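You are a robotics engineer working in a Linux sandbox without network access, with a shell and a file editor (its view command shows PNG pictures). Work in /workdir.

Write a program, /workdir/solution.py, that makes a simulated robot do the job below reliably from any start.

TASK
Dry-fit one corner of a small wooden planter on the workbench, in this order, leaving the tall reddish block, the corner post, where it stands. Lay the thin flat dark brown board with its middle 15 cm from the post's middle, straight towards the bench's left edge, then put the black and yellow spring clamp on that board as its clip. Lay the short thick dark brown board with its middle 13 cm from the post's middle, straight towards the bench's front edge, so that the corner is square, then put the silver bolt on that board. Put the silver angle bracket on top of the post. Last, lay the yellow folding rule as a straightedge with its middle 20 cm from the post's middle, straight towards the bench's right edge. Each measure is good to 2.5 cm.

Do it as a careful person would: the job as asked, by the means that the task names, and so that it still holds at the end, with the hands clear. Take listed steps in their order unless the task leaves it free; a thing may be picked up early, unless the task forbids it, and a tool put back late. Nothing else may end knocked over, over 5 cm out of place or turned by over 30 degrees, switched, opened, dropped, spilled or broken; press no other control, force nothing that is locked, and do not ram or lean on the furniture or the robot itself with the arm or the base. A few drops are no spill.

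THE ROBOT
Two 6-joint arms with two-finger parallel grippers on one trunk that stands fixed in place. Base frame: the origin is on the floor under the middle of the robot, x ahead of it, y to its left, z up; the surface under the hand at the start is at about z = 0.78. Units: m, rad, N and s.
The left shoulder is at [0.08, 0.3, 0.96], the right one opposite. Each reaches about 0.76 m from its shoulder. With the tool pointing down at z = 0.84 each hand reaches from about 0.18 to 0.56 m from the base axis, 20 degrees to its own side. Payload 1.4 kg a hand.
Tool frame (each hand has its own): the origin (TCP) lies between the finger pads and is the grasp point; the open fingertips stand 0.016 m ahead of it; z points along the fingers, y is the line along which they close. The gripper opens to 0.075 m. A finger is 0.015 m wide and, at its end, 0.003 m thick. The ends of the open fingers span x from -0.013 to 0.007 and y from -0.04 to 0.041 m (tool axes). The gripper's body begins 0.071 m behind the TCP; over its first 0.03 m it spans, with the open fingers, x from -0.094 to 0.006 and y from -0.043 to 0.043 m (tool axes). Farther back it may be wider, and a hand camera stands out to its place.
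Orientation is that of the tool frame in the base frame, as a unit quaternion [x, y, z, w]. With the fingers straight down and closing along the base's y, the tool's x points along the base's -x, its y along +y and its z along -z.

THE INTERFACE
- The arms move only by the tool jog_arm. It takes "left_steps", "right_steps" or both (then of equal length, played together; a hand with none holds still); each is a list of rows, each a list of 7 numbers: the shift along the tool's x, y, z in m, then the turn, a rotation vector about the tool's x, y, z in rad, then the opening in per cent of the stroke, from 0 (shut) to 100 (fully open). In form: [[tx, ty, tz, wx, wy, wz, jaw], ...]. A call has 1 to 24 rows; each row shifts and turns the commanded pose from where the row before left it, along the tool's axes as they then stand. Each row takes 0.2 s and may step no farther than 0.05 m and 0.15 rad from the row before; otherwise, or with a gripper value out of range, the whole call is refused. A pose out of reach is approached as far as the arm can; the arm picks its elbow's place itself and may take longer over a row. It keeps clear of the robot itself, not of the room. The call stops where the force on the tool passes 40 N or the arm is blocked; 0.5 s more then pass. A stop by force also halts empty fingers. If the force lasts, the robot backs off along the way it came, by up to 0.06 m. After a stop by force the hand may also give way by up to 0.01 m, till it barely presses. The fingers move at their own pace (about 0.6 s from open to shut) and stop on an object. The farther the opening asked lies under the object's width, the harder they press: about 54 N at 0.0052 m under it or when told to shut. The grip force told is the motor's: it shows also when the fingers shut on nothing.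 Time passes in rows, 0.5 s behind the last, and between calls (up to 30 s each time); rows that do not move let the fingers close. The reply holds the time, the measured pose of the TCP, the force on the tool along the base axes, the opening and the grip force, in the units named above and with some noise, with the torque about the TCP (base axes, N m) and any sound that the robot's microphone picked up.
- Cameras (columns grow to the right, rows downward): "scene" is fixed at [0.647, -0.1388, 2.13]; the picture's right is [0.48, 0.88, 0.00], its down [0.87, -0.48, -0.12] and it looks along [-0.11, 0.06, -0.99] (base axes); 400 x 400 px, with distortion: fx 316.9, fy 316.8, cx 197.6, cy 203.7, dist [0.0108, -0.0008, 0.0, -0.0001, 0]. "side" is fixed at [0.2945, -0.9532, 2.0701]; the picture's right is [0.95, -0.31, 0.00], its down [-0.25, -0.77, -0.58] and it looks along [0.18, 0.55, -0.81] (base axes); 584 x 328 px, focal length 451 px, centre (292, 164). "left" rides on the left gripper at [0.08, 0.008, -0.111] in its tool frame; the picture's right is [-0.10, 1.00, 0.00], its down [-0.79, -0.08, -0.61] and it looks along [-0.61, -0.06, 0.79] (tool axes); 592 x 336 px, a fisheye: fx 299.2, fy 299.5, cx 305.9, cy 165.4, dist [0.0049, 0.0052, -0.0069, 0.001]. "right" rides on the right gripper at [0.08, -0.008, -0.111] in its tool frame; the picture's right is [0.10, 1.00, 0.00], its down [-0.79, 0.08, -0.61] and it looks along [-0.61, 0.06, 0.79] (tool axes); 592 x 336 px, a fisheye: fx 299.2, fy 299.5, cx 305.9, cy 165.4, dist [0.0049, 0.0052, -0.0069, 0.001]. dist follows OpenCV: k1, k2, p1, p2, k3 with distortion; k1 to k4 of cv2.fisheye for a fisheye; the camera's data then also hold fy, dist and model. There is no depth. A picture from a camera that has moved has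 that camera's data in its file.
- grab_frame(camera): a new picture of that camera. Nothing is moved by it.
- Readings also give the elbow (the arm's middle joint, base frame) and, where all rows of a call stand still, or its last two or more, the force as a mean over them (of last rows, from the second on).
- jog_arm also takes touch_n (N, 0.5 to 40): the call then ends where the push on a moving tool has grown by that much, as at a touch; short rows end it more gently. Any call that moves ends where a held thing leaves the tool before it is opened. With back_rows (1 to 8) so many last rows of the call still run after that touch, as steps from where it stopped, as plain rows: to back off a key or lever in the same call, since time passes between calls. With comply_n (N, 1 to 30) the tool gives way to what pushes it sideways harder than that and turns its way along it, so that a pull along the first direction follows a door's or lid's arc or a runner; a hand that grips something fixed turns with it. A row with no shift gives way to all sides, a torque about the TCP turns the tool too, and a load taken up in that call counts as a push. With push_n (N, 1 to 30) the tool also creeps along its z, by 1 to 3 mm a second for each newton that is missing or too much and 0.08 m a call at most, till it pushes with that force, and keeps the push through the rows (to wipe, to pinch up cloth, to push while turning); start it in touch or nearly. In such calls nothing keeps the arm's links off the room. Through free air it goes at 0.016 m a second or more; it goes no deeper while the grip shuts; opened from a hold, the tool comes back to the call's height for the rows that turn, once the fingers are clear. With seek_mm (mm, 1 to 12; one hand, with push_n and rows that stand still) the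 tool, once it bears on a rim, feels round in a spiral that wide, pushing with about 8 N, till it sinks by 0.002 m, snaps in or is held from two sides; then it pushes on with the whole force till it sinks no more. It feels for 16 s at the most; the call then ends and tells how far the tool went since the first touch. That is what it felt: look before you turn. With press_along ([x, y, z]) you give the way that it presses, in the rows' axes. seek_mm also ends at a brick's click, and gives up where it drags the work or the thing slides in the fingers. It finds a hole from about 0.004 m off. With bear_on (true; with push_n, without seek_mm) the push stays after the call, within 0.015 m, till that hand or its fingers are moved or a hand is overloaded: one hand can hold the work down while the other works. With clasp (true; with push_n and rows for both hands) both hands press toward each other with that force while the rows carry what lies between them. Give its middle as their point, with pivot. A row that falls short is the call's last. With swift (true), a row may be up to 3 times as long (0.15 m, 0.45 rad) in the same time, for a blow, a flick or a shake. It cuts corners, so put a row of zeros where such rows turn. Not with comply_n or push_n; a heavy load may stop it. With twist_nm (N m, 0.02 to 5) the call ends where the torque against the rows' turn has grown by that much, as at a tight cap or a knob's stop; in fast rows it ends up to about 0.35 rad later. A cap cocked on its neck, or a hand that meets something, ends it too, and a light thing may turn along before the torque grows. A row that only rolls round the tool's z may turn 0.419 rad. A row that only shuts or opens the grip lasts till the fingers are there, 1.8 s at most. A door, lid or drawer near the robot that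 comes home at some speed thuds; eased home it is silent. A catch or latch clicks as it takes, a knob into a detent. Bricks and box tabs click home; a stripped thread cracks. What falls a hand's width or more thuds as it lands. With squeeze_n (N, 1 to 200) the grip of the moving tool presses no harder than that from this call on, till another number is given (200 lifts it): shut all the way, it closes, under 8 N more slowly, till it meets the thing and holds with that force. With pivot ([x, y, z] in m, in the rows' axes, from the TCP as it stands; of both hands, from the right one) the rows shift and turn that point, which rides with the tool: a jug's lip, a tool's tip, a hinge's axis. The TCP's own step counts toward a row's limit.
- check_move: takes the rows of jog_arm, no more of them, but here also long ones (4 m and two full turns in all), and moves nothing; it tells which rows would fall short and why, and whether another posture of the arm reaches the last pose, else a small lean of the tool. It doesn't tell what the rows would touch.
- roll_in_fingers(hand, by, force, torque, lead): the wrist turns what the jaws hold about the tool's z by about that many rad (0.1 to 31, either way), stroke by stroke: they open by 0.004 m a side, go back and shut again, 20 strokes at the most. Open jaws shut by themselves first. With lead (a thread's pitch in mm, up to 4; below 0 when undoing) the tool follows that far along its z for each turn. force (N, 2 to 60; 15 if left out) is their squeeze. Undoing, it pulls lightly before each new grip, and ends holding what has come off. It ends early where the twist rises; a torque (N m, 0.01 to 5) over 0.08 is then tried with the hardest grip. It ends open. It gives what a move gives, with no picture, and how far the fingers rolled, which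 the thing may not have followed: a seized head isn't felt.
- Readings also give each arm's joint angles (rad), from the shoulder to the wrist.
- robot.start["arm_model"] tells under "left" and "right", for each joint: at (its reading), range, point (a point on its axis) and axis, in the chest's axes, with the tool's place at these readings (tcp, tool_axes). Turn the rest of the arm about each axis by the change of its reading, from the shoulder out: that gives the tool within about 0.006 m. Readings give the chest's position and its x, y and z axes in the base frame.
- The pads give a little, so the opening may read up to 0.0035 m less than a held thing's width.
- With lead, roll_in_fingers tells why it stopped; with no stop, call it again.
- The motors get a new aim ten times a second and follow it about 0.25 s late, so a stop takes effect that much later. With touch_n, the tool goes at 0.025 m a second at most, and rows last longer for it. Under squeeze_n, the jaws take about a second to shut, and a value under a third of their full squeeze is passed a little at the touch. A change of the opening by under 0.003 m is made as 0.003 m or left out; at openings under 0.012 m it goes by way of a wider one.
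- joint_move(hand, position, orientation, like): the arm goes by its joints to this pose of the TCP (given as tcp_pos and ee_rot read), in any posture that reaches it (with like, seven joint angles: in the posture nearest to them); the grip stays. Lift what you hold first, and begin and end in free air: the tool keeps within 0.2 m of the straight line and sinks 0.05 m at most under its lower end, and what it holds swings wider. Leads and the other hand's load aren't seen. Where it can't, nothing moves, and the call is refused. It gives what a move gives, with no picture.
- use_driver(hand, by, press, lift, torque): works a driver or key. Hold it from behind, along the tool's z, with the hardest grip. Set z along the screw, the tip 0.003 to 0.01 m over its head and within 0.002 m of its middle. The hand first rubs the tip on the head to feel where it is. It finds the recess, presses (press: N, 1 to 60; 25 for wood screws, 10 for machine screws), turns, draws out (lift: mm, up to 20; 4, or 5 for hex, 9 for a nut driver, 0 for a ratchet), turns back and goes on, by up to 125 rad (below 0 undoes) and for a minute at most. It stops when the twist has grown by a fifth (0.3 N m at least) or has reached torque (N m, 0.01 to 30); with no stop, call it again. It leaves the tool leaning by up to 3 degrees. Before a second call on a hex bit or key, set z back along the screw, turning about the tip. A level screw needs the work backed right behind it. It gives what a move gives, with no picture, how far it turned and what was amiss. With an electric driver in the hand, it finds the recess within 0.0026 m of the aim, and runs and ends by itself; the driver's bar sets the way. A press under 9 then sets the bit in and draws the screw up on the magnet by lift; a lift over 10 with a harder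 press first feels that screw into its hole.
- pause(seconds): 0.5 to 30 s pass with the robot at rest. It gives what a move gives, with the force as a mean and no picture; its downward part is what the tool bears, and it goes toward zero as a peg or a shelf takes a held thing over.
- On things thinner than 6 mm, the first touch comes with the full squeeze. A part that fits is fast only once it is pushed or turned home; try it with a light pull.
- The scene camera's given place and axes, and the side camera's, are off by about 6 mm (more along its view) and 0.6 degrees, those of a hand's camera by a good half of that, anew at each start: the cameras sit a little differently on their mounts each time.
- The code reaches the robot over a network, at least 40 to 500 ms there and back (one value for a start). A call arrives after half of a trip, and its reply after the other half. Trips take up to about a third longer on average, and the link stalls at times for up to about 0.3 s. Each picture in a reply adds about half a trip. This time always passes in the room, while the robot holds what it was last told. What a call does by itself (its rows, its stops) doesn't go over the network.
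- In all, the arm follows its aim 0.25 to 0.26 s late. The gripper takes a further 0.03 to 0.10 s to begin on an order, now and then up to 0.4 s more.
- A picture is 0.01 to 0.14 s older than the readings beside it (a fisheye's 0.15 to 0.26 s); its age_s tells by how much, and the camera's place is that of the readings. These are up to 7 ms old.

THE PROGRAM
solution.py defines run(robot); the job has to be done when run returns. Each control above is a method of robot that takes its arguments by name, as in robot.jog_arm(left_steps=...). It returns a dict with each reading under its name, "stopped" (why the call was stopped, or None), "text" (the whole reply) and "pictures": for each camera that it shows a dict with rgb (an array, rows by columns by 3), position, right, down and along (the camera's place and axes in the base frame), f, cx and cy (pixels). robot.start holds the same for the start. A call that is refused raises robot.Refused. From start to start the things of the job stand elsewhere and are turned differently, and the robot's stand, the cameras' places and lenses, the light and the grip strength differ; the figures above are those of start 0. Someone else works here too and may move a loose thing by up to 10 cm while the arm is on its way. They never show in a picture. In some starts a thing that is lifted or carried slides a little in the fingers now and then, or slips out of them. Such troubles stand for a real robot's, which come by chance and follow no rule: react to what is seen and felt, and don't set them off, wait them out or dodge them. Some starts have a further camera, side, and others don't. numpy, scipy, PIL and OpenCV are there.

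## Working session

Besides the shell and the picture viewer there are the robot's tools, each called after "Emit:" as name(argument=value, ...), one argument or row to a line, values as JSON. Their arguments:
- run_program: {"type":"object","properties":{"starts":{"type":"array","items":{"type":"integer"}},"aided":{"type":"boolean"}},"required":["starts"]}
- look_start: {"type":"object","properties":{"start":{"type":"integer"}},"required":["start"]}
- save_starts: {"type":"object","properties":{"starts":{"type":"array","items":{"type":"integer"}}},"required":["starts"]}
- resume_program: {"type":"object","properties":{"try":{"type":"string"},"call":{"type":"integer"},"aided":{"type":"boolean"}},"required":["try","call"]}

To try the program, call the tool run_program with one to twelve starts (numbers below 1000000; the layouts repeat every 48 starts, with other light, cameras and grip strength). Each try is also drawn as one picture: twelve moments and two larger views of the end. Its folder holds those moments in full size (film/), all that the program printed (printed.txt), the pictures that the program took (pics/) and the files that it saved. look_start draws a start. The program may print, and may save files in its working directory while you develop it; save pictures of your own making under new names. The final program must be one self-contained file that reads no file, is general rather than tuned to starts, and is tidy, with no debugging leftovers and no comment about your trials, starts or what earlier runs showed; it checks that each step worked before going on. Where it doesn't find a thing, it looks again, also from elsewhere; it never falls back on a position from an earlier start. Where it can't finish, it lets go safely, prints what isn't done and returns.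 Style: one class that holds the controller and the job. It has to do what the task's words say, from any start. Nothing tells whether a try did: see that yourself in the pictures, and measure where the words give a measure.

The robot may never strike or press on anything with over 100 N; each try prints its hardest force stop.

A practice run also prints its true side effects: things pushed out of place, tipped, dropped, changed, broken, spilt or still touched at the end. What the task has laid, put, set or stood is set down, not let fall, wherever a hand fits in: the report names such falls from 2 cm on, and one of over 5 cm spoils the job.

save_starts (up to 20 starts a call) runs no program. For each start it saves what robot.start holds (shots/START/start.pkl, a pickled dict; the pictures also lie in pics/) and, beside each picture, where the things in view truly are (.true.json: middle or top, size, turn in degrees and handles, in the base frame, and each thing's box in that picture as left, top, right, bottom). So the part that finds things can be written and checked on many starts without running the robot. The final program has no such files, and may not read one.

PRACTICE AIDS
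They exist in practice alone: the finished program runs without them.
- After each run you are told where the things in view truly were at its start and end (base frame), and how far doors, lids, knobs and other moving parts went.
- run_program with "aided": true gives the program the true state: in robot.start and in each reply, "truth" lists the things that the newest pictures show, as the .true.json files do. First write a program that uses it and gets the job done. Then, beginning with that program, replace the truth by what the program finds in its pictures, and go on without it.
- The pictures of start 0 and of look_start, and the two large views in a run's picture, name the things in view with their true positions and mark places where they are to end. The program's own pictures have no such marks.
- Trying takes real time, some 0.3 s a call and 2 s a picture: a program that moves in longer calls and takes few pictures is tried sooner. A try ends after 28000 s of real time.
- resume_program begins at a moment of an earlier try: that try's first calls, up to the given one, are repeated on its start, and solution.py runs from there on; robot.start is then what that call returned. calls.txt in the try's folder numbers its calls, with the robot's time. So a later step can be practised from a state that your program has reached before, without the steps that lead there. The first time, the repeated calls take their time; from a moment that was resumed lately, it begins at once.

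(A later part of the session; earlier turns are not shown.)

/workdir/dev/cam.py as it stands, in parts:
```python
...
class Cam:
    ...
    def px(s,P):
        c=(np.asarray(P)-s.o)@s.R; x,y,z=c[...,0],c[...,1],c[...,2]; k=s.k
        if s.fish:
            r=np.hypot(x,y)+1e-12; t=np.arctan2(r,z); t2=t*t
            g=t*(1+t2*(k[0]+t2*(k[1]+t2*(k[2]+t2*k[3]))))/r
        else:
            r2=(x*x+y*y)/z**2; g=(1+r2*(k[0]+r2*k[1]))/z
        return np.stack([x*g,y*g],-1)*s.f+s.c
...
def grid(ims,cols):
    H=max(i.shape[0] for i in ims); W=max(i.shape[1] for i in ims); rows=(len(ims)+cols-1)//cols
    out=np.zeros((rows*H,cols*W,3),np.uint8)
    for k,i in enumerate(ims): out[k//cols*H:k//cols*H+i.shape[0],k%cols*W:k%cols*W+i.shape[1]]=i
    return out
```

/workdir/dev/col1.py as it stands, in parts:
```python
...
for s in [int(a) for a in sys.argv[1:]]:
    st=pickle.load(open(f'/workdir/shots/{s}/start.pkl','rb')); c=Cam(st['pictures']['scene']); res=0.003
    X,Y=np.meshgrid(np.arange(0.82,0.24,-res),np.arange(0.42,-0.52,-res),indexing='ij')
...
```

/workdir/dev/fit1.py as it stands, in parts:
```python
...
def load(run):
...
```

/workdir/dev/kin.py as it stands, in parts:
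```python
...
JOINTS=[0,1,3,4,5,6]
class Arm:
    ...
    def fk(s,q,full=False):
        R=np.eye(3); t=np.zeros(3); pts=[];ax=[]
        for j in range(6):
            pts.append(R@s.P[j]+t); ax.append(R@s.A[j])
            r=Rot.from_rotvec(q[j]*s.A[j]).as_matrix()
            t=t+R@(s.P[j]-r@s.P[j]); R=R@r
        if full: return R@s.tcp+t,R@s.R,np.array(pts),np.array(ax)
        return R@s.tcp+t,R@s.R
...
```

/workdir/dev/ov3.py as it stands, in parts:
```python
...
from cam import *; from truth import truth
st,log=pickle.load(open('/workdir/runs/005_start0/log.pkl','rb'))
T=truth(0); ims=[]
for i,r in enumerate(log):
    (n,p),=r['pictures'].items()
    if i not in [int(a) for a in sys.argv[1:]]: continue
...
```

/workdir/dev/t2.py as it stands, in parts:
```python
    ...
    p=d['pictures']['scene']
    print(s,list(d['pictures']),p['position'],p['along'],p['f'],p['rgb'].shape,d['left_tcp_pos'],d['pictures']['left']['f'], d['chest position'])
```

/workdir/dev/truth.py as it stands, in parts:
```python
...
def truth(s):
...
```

View /workdir/view/m.png

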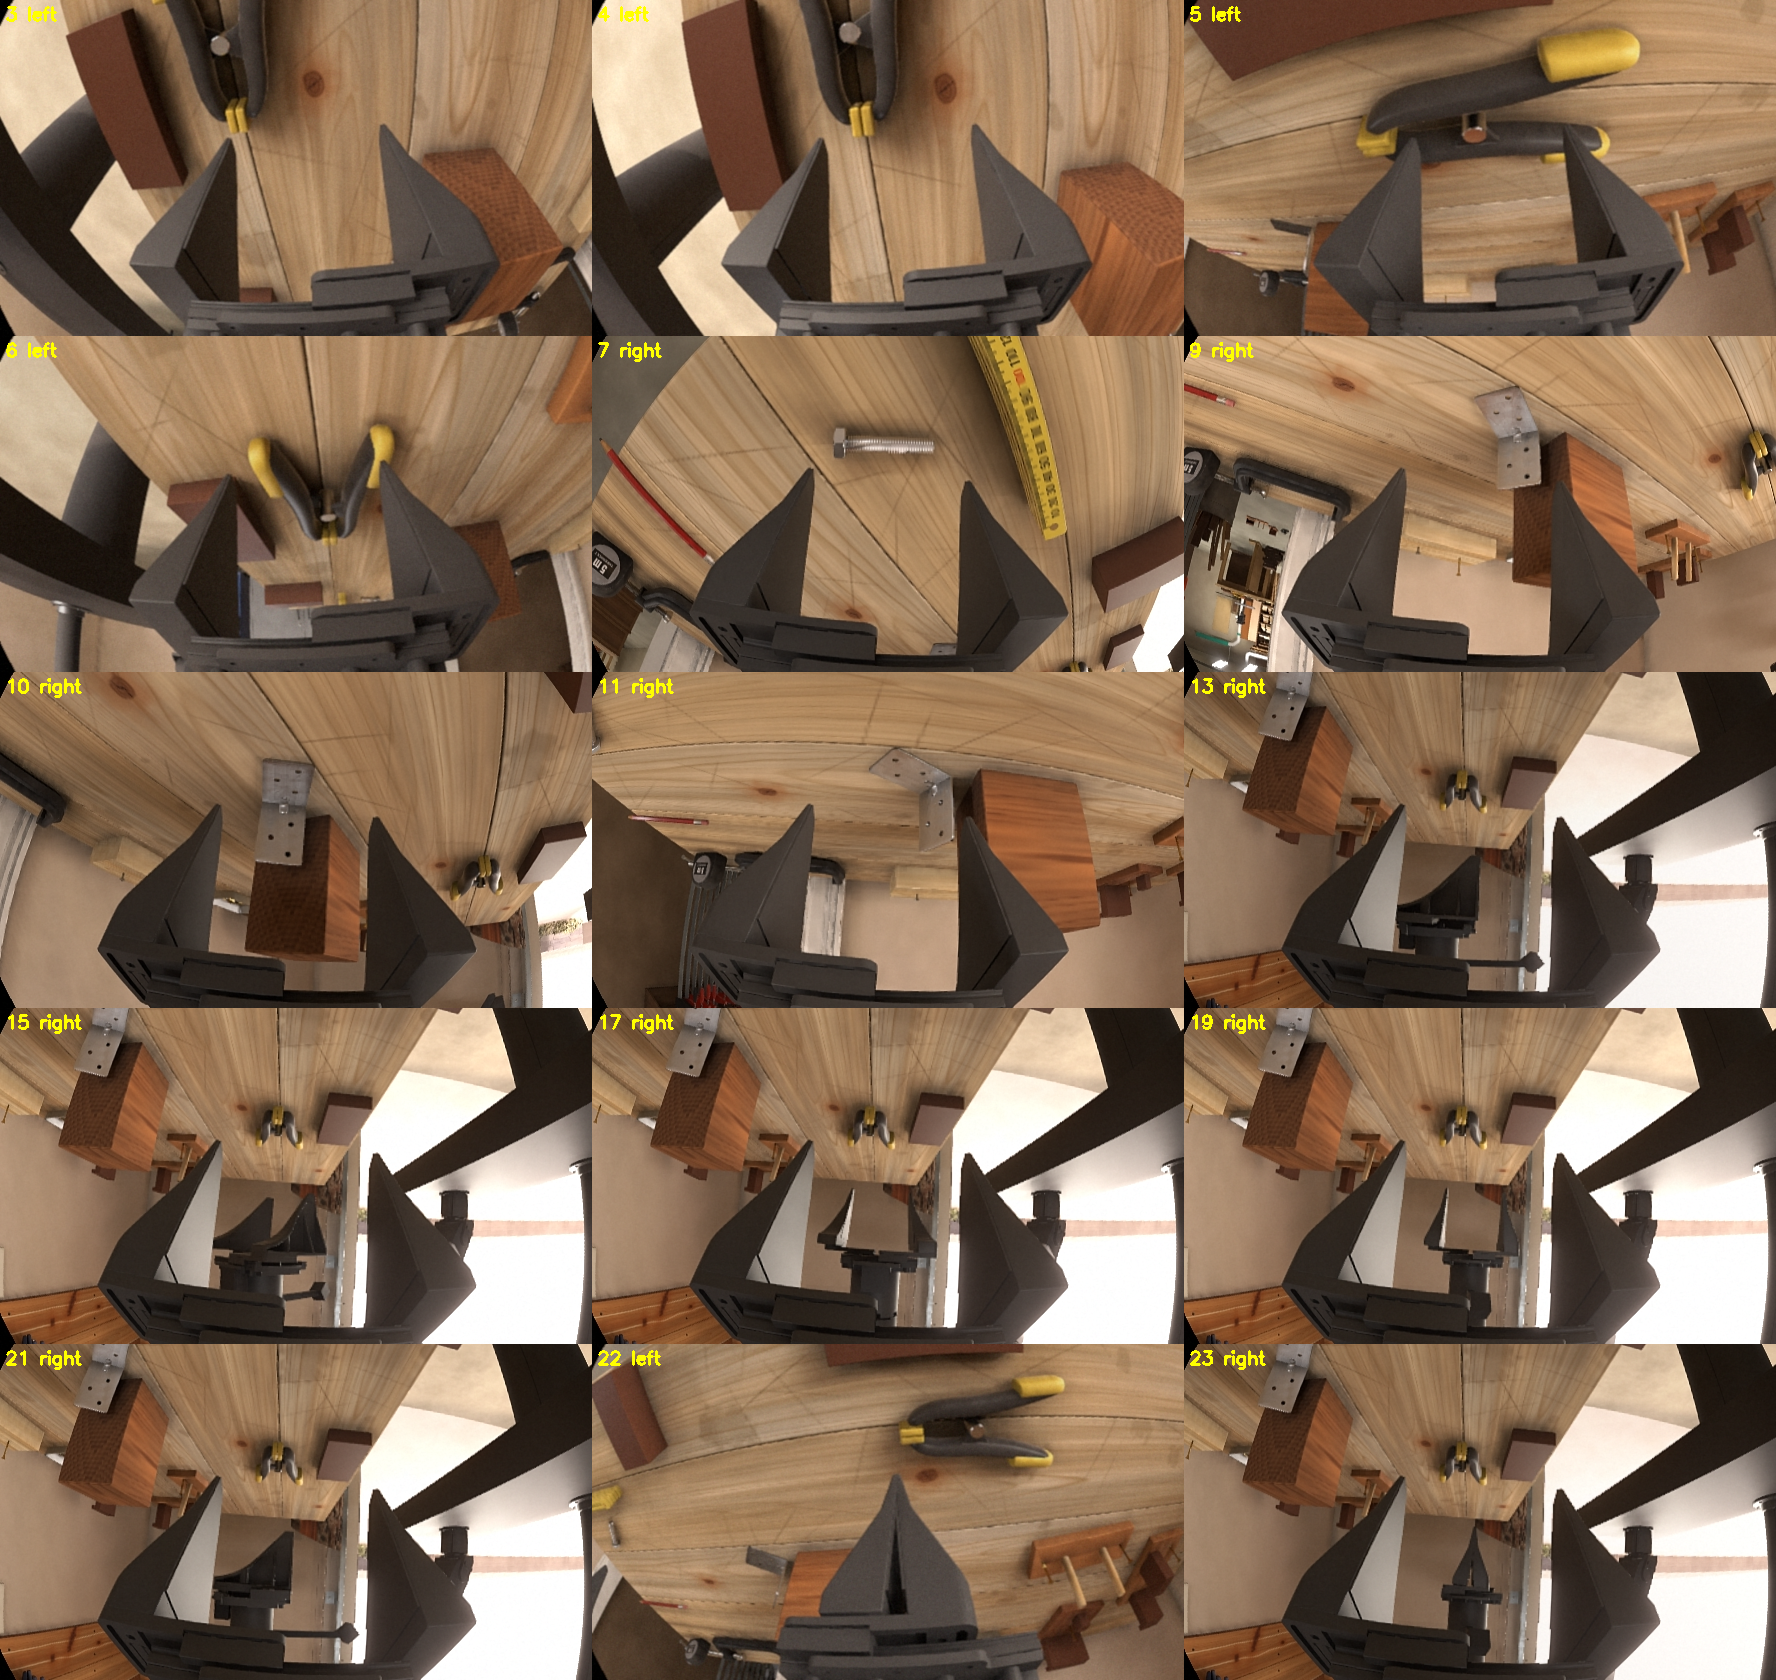

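```bash
cd /workdir/dev; cat > ov4.py <<'EOF'
import pickle,sys
from cam import *; from truth import truth
st,log=pickle.load(open('/workdir/runs/005_start0/log.pkl','rb')); T=truth(0)
def rect(c,o,a,b,ra,rb,res=0.0005,gam=1):
    A,B=np.meshgrid(np.arange(ra[0],ra[1],res),np.arange(rb[0],rb[1],res))
    uv=c.px(np.array(o)+A[...,None]*a+B[...,None]*b).astype(np.float32)
    im=cv2.remap(c.rgb[:,:,::-1],uv[...,0],uv[...,1],cv2.INTER_CUBIC); im=np.uint8(255*(im/255.)**gam)
    for v in np.arange(-0.3,0.3,0.02):
        x=int(round((v-ra[0])/res)); y=int(round((v-rb[0])/res)); col=(0,0,255) if abs(v)<1e-6 else (0,200,0)
        if 0<=x<im.shape[1]: im[::3,x]=col; cv2.putText(im,str(round(v*100)),(x+1,10),0,.35,(255,0,0))
        if 0<=y<im.shape[0]: im[y,::3]=col; cv2.putText(im,str(round(v*100)),(0,y-1),0,.35,(255,0,0))
    return im
C=lambda i:Cam(list(log[i]['pictures'].values())[0]); ims=[]
for i,ax in ((13,0),(17,1),(23,1)):
    r=log[i]['read']; p=np.array(r['left_tcp_pos']); R=Rot.from_quat(r['left_ee_rot']).as_matrix()
    ims.append(rect(C(i),p-(0.04*R[:,0] if ax else 0),R[:,ax],R[:,2],(-0.12,0.12),(-0.17,0.03),gam=0.55))
for i in (14,5,18): ims.append(rect(C(i),[0.471,0.199,0.80],np.array([0,1.,0]),np.array([1.,0,0]),(-0.12,0.12),(-0.1,0.1)))
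cv2.imwrite('/workdir/view/m.png',grid(ims,3))
EOF
python3 ov4.py
```

```text
(no output)
```

View /workdir/view/m.png

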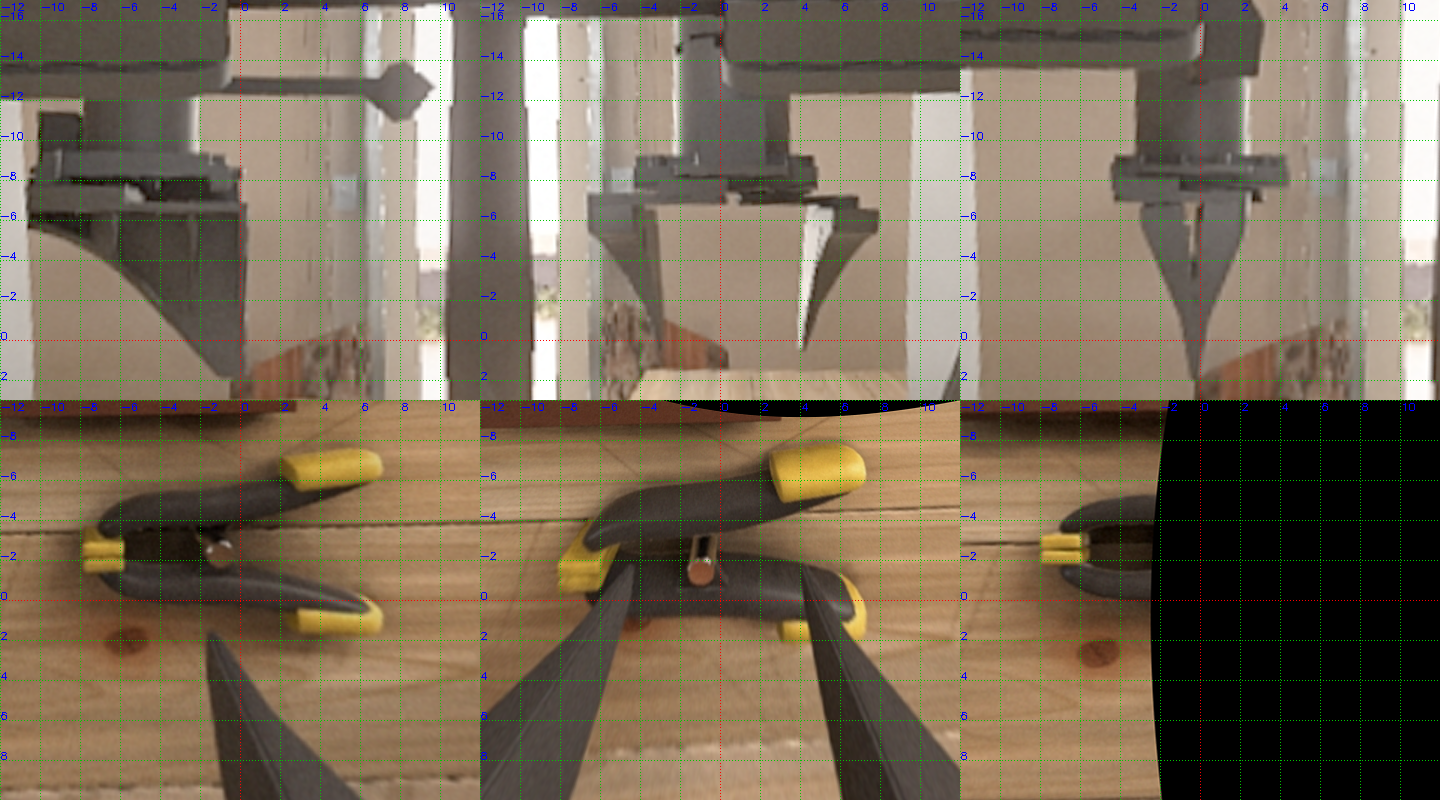

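```bash
cd /workdir
cd dev; cat > fing.py <<'EOF'
import pickle,sys
from cam import *
np.set_printoptions(precision=4,suppress=True,linewidth=170)
res={}
for n in('left','right'):
    tips=[]
    for s in range(36):
        st=pickle.load(open(f'/workdir/shots/{s}/start.pkl','rb')); c=Cam(st['pictures'][n])
        L=np.log(cv2.GaussianBlur(c.rgb.astype(np.float32),(0,0),1)+6); w=np.median(L[:120].reshape(-1,3),0); L-=w
        m=np.uint8((L[...,2]-L[...,0]>0.22)&(L[...,0]<-0.35)); m[:100]=0
        k,lab=cv2.connectedComponents(cv2.morphologyEx(m,cv2.MORPH_OPEN,np.ones((2,2)))); m=lab==lab[320,300]
        t=[]
        for a,b in((200,270),(350,420)):
            ys,xs=np.nonzero(m[:,a:b]); t+=[xs[ys<=ys.min()+2].mean()+a,ys.min()]
        tips.append(t)
    tips=np.array(tips); med=np.median(tips,0); ok=np.abs(tips-med).max(1)<22; mean=tips[ok].mean(0)
    print(n,mean,tips[ok].std(0),ok.sum()); res[n]=np.argsort(np.abs(tips-mean).sum(1))[:2]; print(res[n],tips[res[n]])
ims=[]
for n in res:
  for s in res[n][:1]:
    st=pickle.load(open(f'/workdir/shots/{s}/start.pkl','rb')); c=Cam(st['pictures'][n])
    p=np.array(st[n+'_tcp_pos']); R=Rot.from_quat(st[n+'_ee_rot']).as_matrix(); print((c.o-p)@R,(R.T@c.R).T.ravel())
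    def rect(o,a,b,ra,rb,res=0.00025,gam=.6):
        A,B=np.meshgrid(np.arange(ra[0],ra[1],res),np.arange(rb[0],rb[1],res))
        uv=c.px((np.array(o)+A[...,None]*a+B[...,None]*b)@R.T+p).astype(np.float32)
        im=cv2.remap(c.rgb[:,:,::-1],uv[...,0],uv[...,1],cv2.INTER_CUBIC); im=np.uint8(255*(im/255.)**gam)
        for v in np.arange(-0.3,0.3,0.01):
            x=int(round((v-ra[0])/res)); y=int(round((v-rb[0])/res)); col=(0,0,255) if abs(v)<1e-6 else (0,200,0)
            if 0<=x<im.shape[1]: im[::4,x]=col; cv2.putText(im,str(round(v*100)),(x+1,10),0,.35,(255,0,0))
            if 0<=y<im.shape[0]: im[y,::4]=col; cv2.putText(im,str(round(v*100)),(0,y-1),0,.35,(255,0,0))
        return im
    E=np.eye(3)
    ims.append(np.hstack([rect([0.006,0,0],E[1],E[2],(-.08,.08),(-.085,.025)),rect([0,.0375,0],E[0],E[2],(-.1,.015),(-.085,.025)),rect([0,-.0375,0],E[0],E[2],(-.1,.015),(-.085,.025))]))
cv2.imwrite('/workdir/view/m.png',grid(ims,1))
EOF
python3 fing.py
```

```text
left [227.5059 139.9032 385.5563 127.9032] [6.0641 6.7554 6.229  6.7363] 31
[ 0 26] [[229.     139.     384.5833 128.    ]
 [228.2941 142.     385.5833 129.    ]]
right [228.4411 127.6452 387.6285 140.5806] [4.9349 5.1965 6.1111 4.3683] 31
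[32 28] [[227.8889 128.     389.9167 140.    ]
 [227.4167 128.     385.3636 142.    ]]
[ 0.0798  0.0066 -0.1108] [-0.0982  0.9952 -0.0002 -0.7868 -0.0778 -0.6123 -0.6093 -0.06    0.7906]
[ 0.0802 -0.0084 -0.1106] [ 0.0979  0.9952 -0.0021 -0.7882  0.0763 -0.6107 -0.6076  0.0614  0.7919]
```

View /workdir/view/m.png

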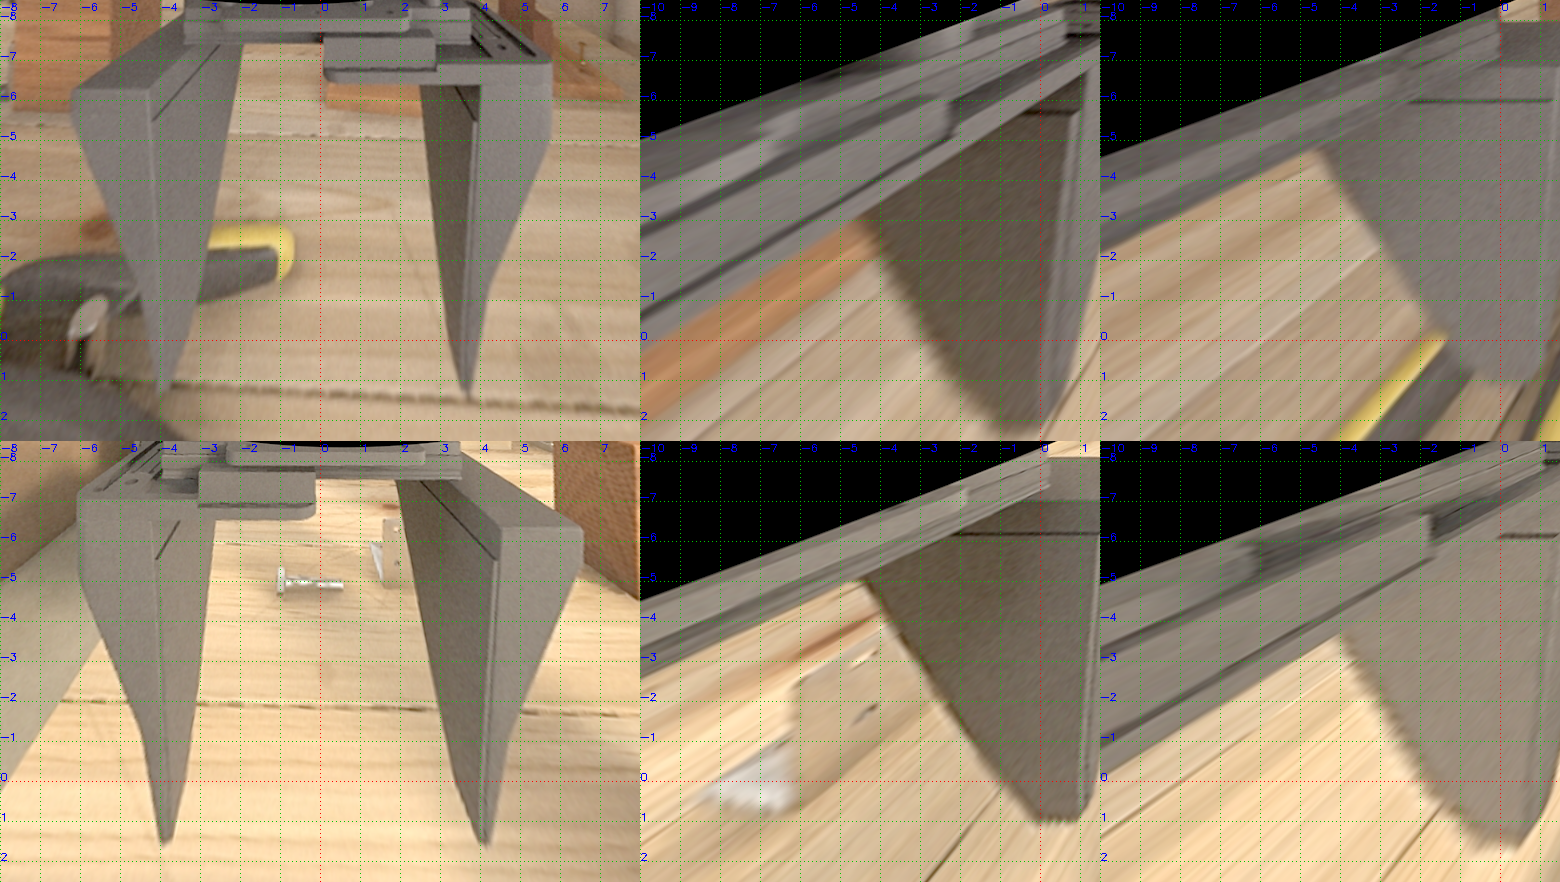

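```bash
cd /workdir/dev; cat > park.py <<'EOF'
import pickle
from kin import *
np.set_printoptions(precision=3,suppress=True,linewidth=170)
d=pickle.load(open('/workdir/shots/0/start.pkl','rb')); A=Arm('left',d)
for q in ([-1.0,-0.1,2.0,1.2,1.57,0],[-1.2,-0.3,2.0,1.3,1.57,0],[-1.0,-0.3,2.1,1.3,1.57,0],[-0.9,-0.5,2.1,1.4,1.57,0],[-1.2,-0.5,2.1,1.4,1.57,0]):
    p,R,pts,ax=A.fk(q,True); print(q,p,R[:,2],'cam',p+R@[.08,0,-.11],'elbow',pts[2],'j5',pts[3])
st,log=pickle.load(open('/workdir/runs/004_start7/log.pkl','rb'))
for r in log[3::8]:
    (n,c),=r['pictures'].items(); A=Arm(n,st); p,R=A.fk(np.array(r['read'][n+'_joint angles'])[JOINTS])
    print(n,(c['position']-p)@R*1e3,(np.array(r['read'][n+'_tcp_pos'])-p)*1e3,R.T@c['along'])
EOF
python3 park.py
```

```text
[-1.0, -0.1, 2.0, 1.2, 1.57, 0] [0.174 0.477 0.958] [ 0.023  0.035 -0.999] cam [0.128 0.406 1.065] elbow [0.057 0.295 1.223] j5 [0.192 0.506 1.2  ]
[-1.2, -0.3, 2.0, 1.3, 1.57, 0] [0.126 0.47  0.996] [ 0.052  0.131 -0.99 ] cam [0.092 0.382 1.093] elbow [0.039 0.246 1.212] j5 [0.13  0.479 1.24 ]
[-1.0, -0.3, 2.1, 1.3, 1.57, 0] [0.147 0.435 0.973] [ 0.023  0.035 -0.999] cam [0.101 0.364 1.079] elbow [0.029 0.251 1.212] j5 [0.165 0.463 1.215]
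[-0.9, -0.5, 2.1, 1.4, 1.57, 0] [0.141 0.402 1.   ] [ 0.088  0.11  -0.99 ] cam [0.082 0.328 1.098] elbow [-0.006  0.216  1.192] j5 [0.147 0.41  1.244]
[-1.2, -0.5, 2.1, 1.4, 1.57, 0] [0.107 0.421 1.   ] [ 0.052  0.131 -0.99 ] cam [0.073 0.333 1.098] elbow [0.021 0.201 1.192] j5 [0.111 0.43  1.244]
left [  80.824    9.19  -111.823] [0.401 0.55  0.462] [-0.609 -0.058  0.791]
left [  79.494    7.212 -111.743] [0.164 0.149 0.654] [-0.61  -0.058  0.79 ]
left [  81.103    8.593 -111.488] [0.25  0.122 0.18 ] [-0.609 -0.061  0.791]
left [  81.576    8.093 -111.648] [0.287 0.46  0.058] [-0.608 -0.059  0.792]
right [  80.385   -8.624 -110.352] [-0.066 -0.069 -0.055] [-0.609  0.058  0.791]
right [  80.147   -8.697 -110.563] [-0.089  0.001  0.231] [-0.61   0.059  0.79 ]
right [  80.448   -7.695 -110.548] [-0.055 -0.059 -0.071] [-0.608  0.061  0.792]
right [  80.475   -7.75  -110.223] [0.356 0.192 0.376] [-0.61   0.061  0.79 ]
```

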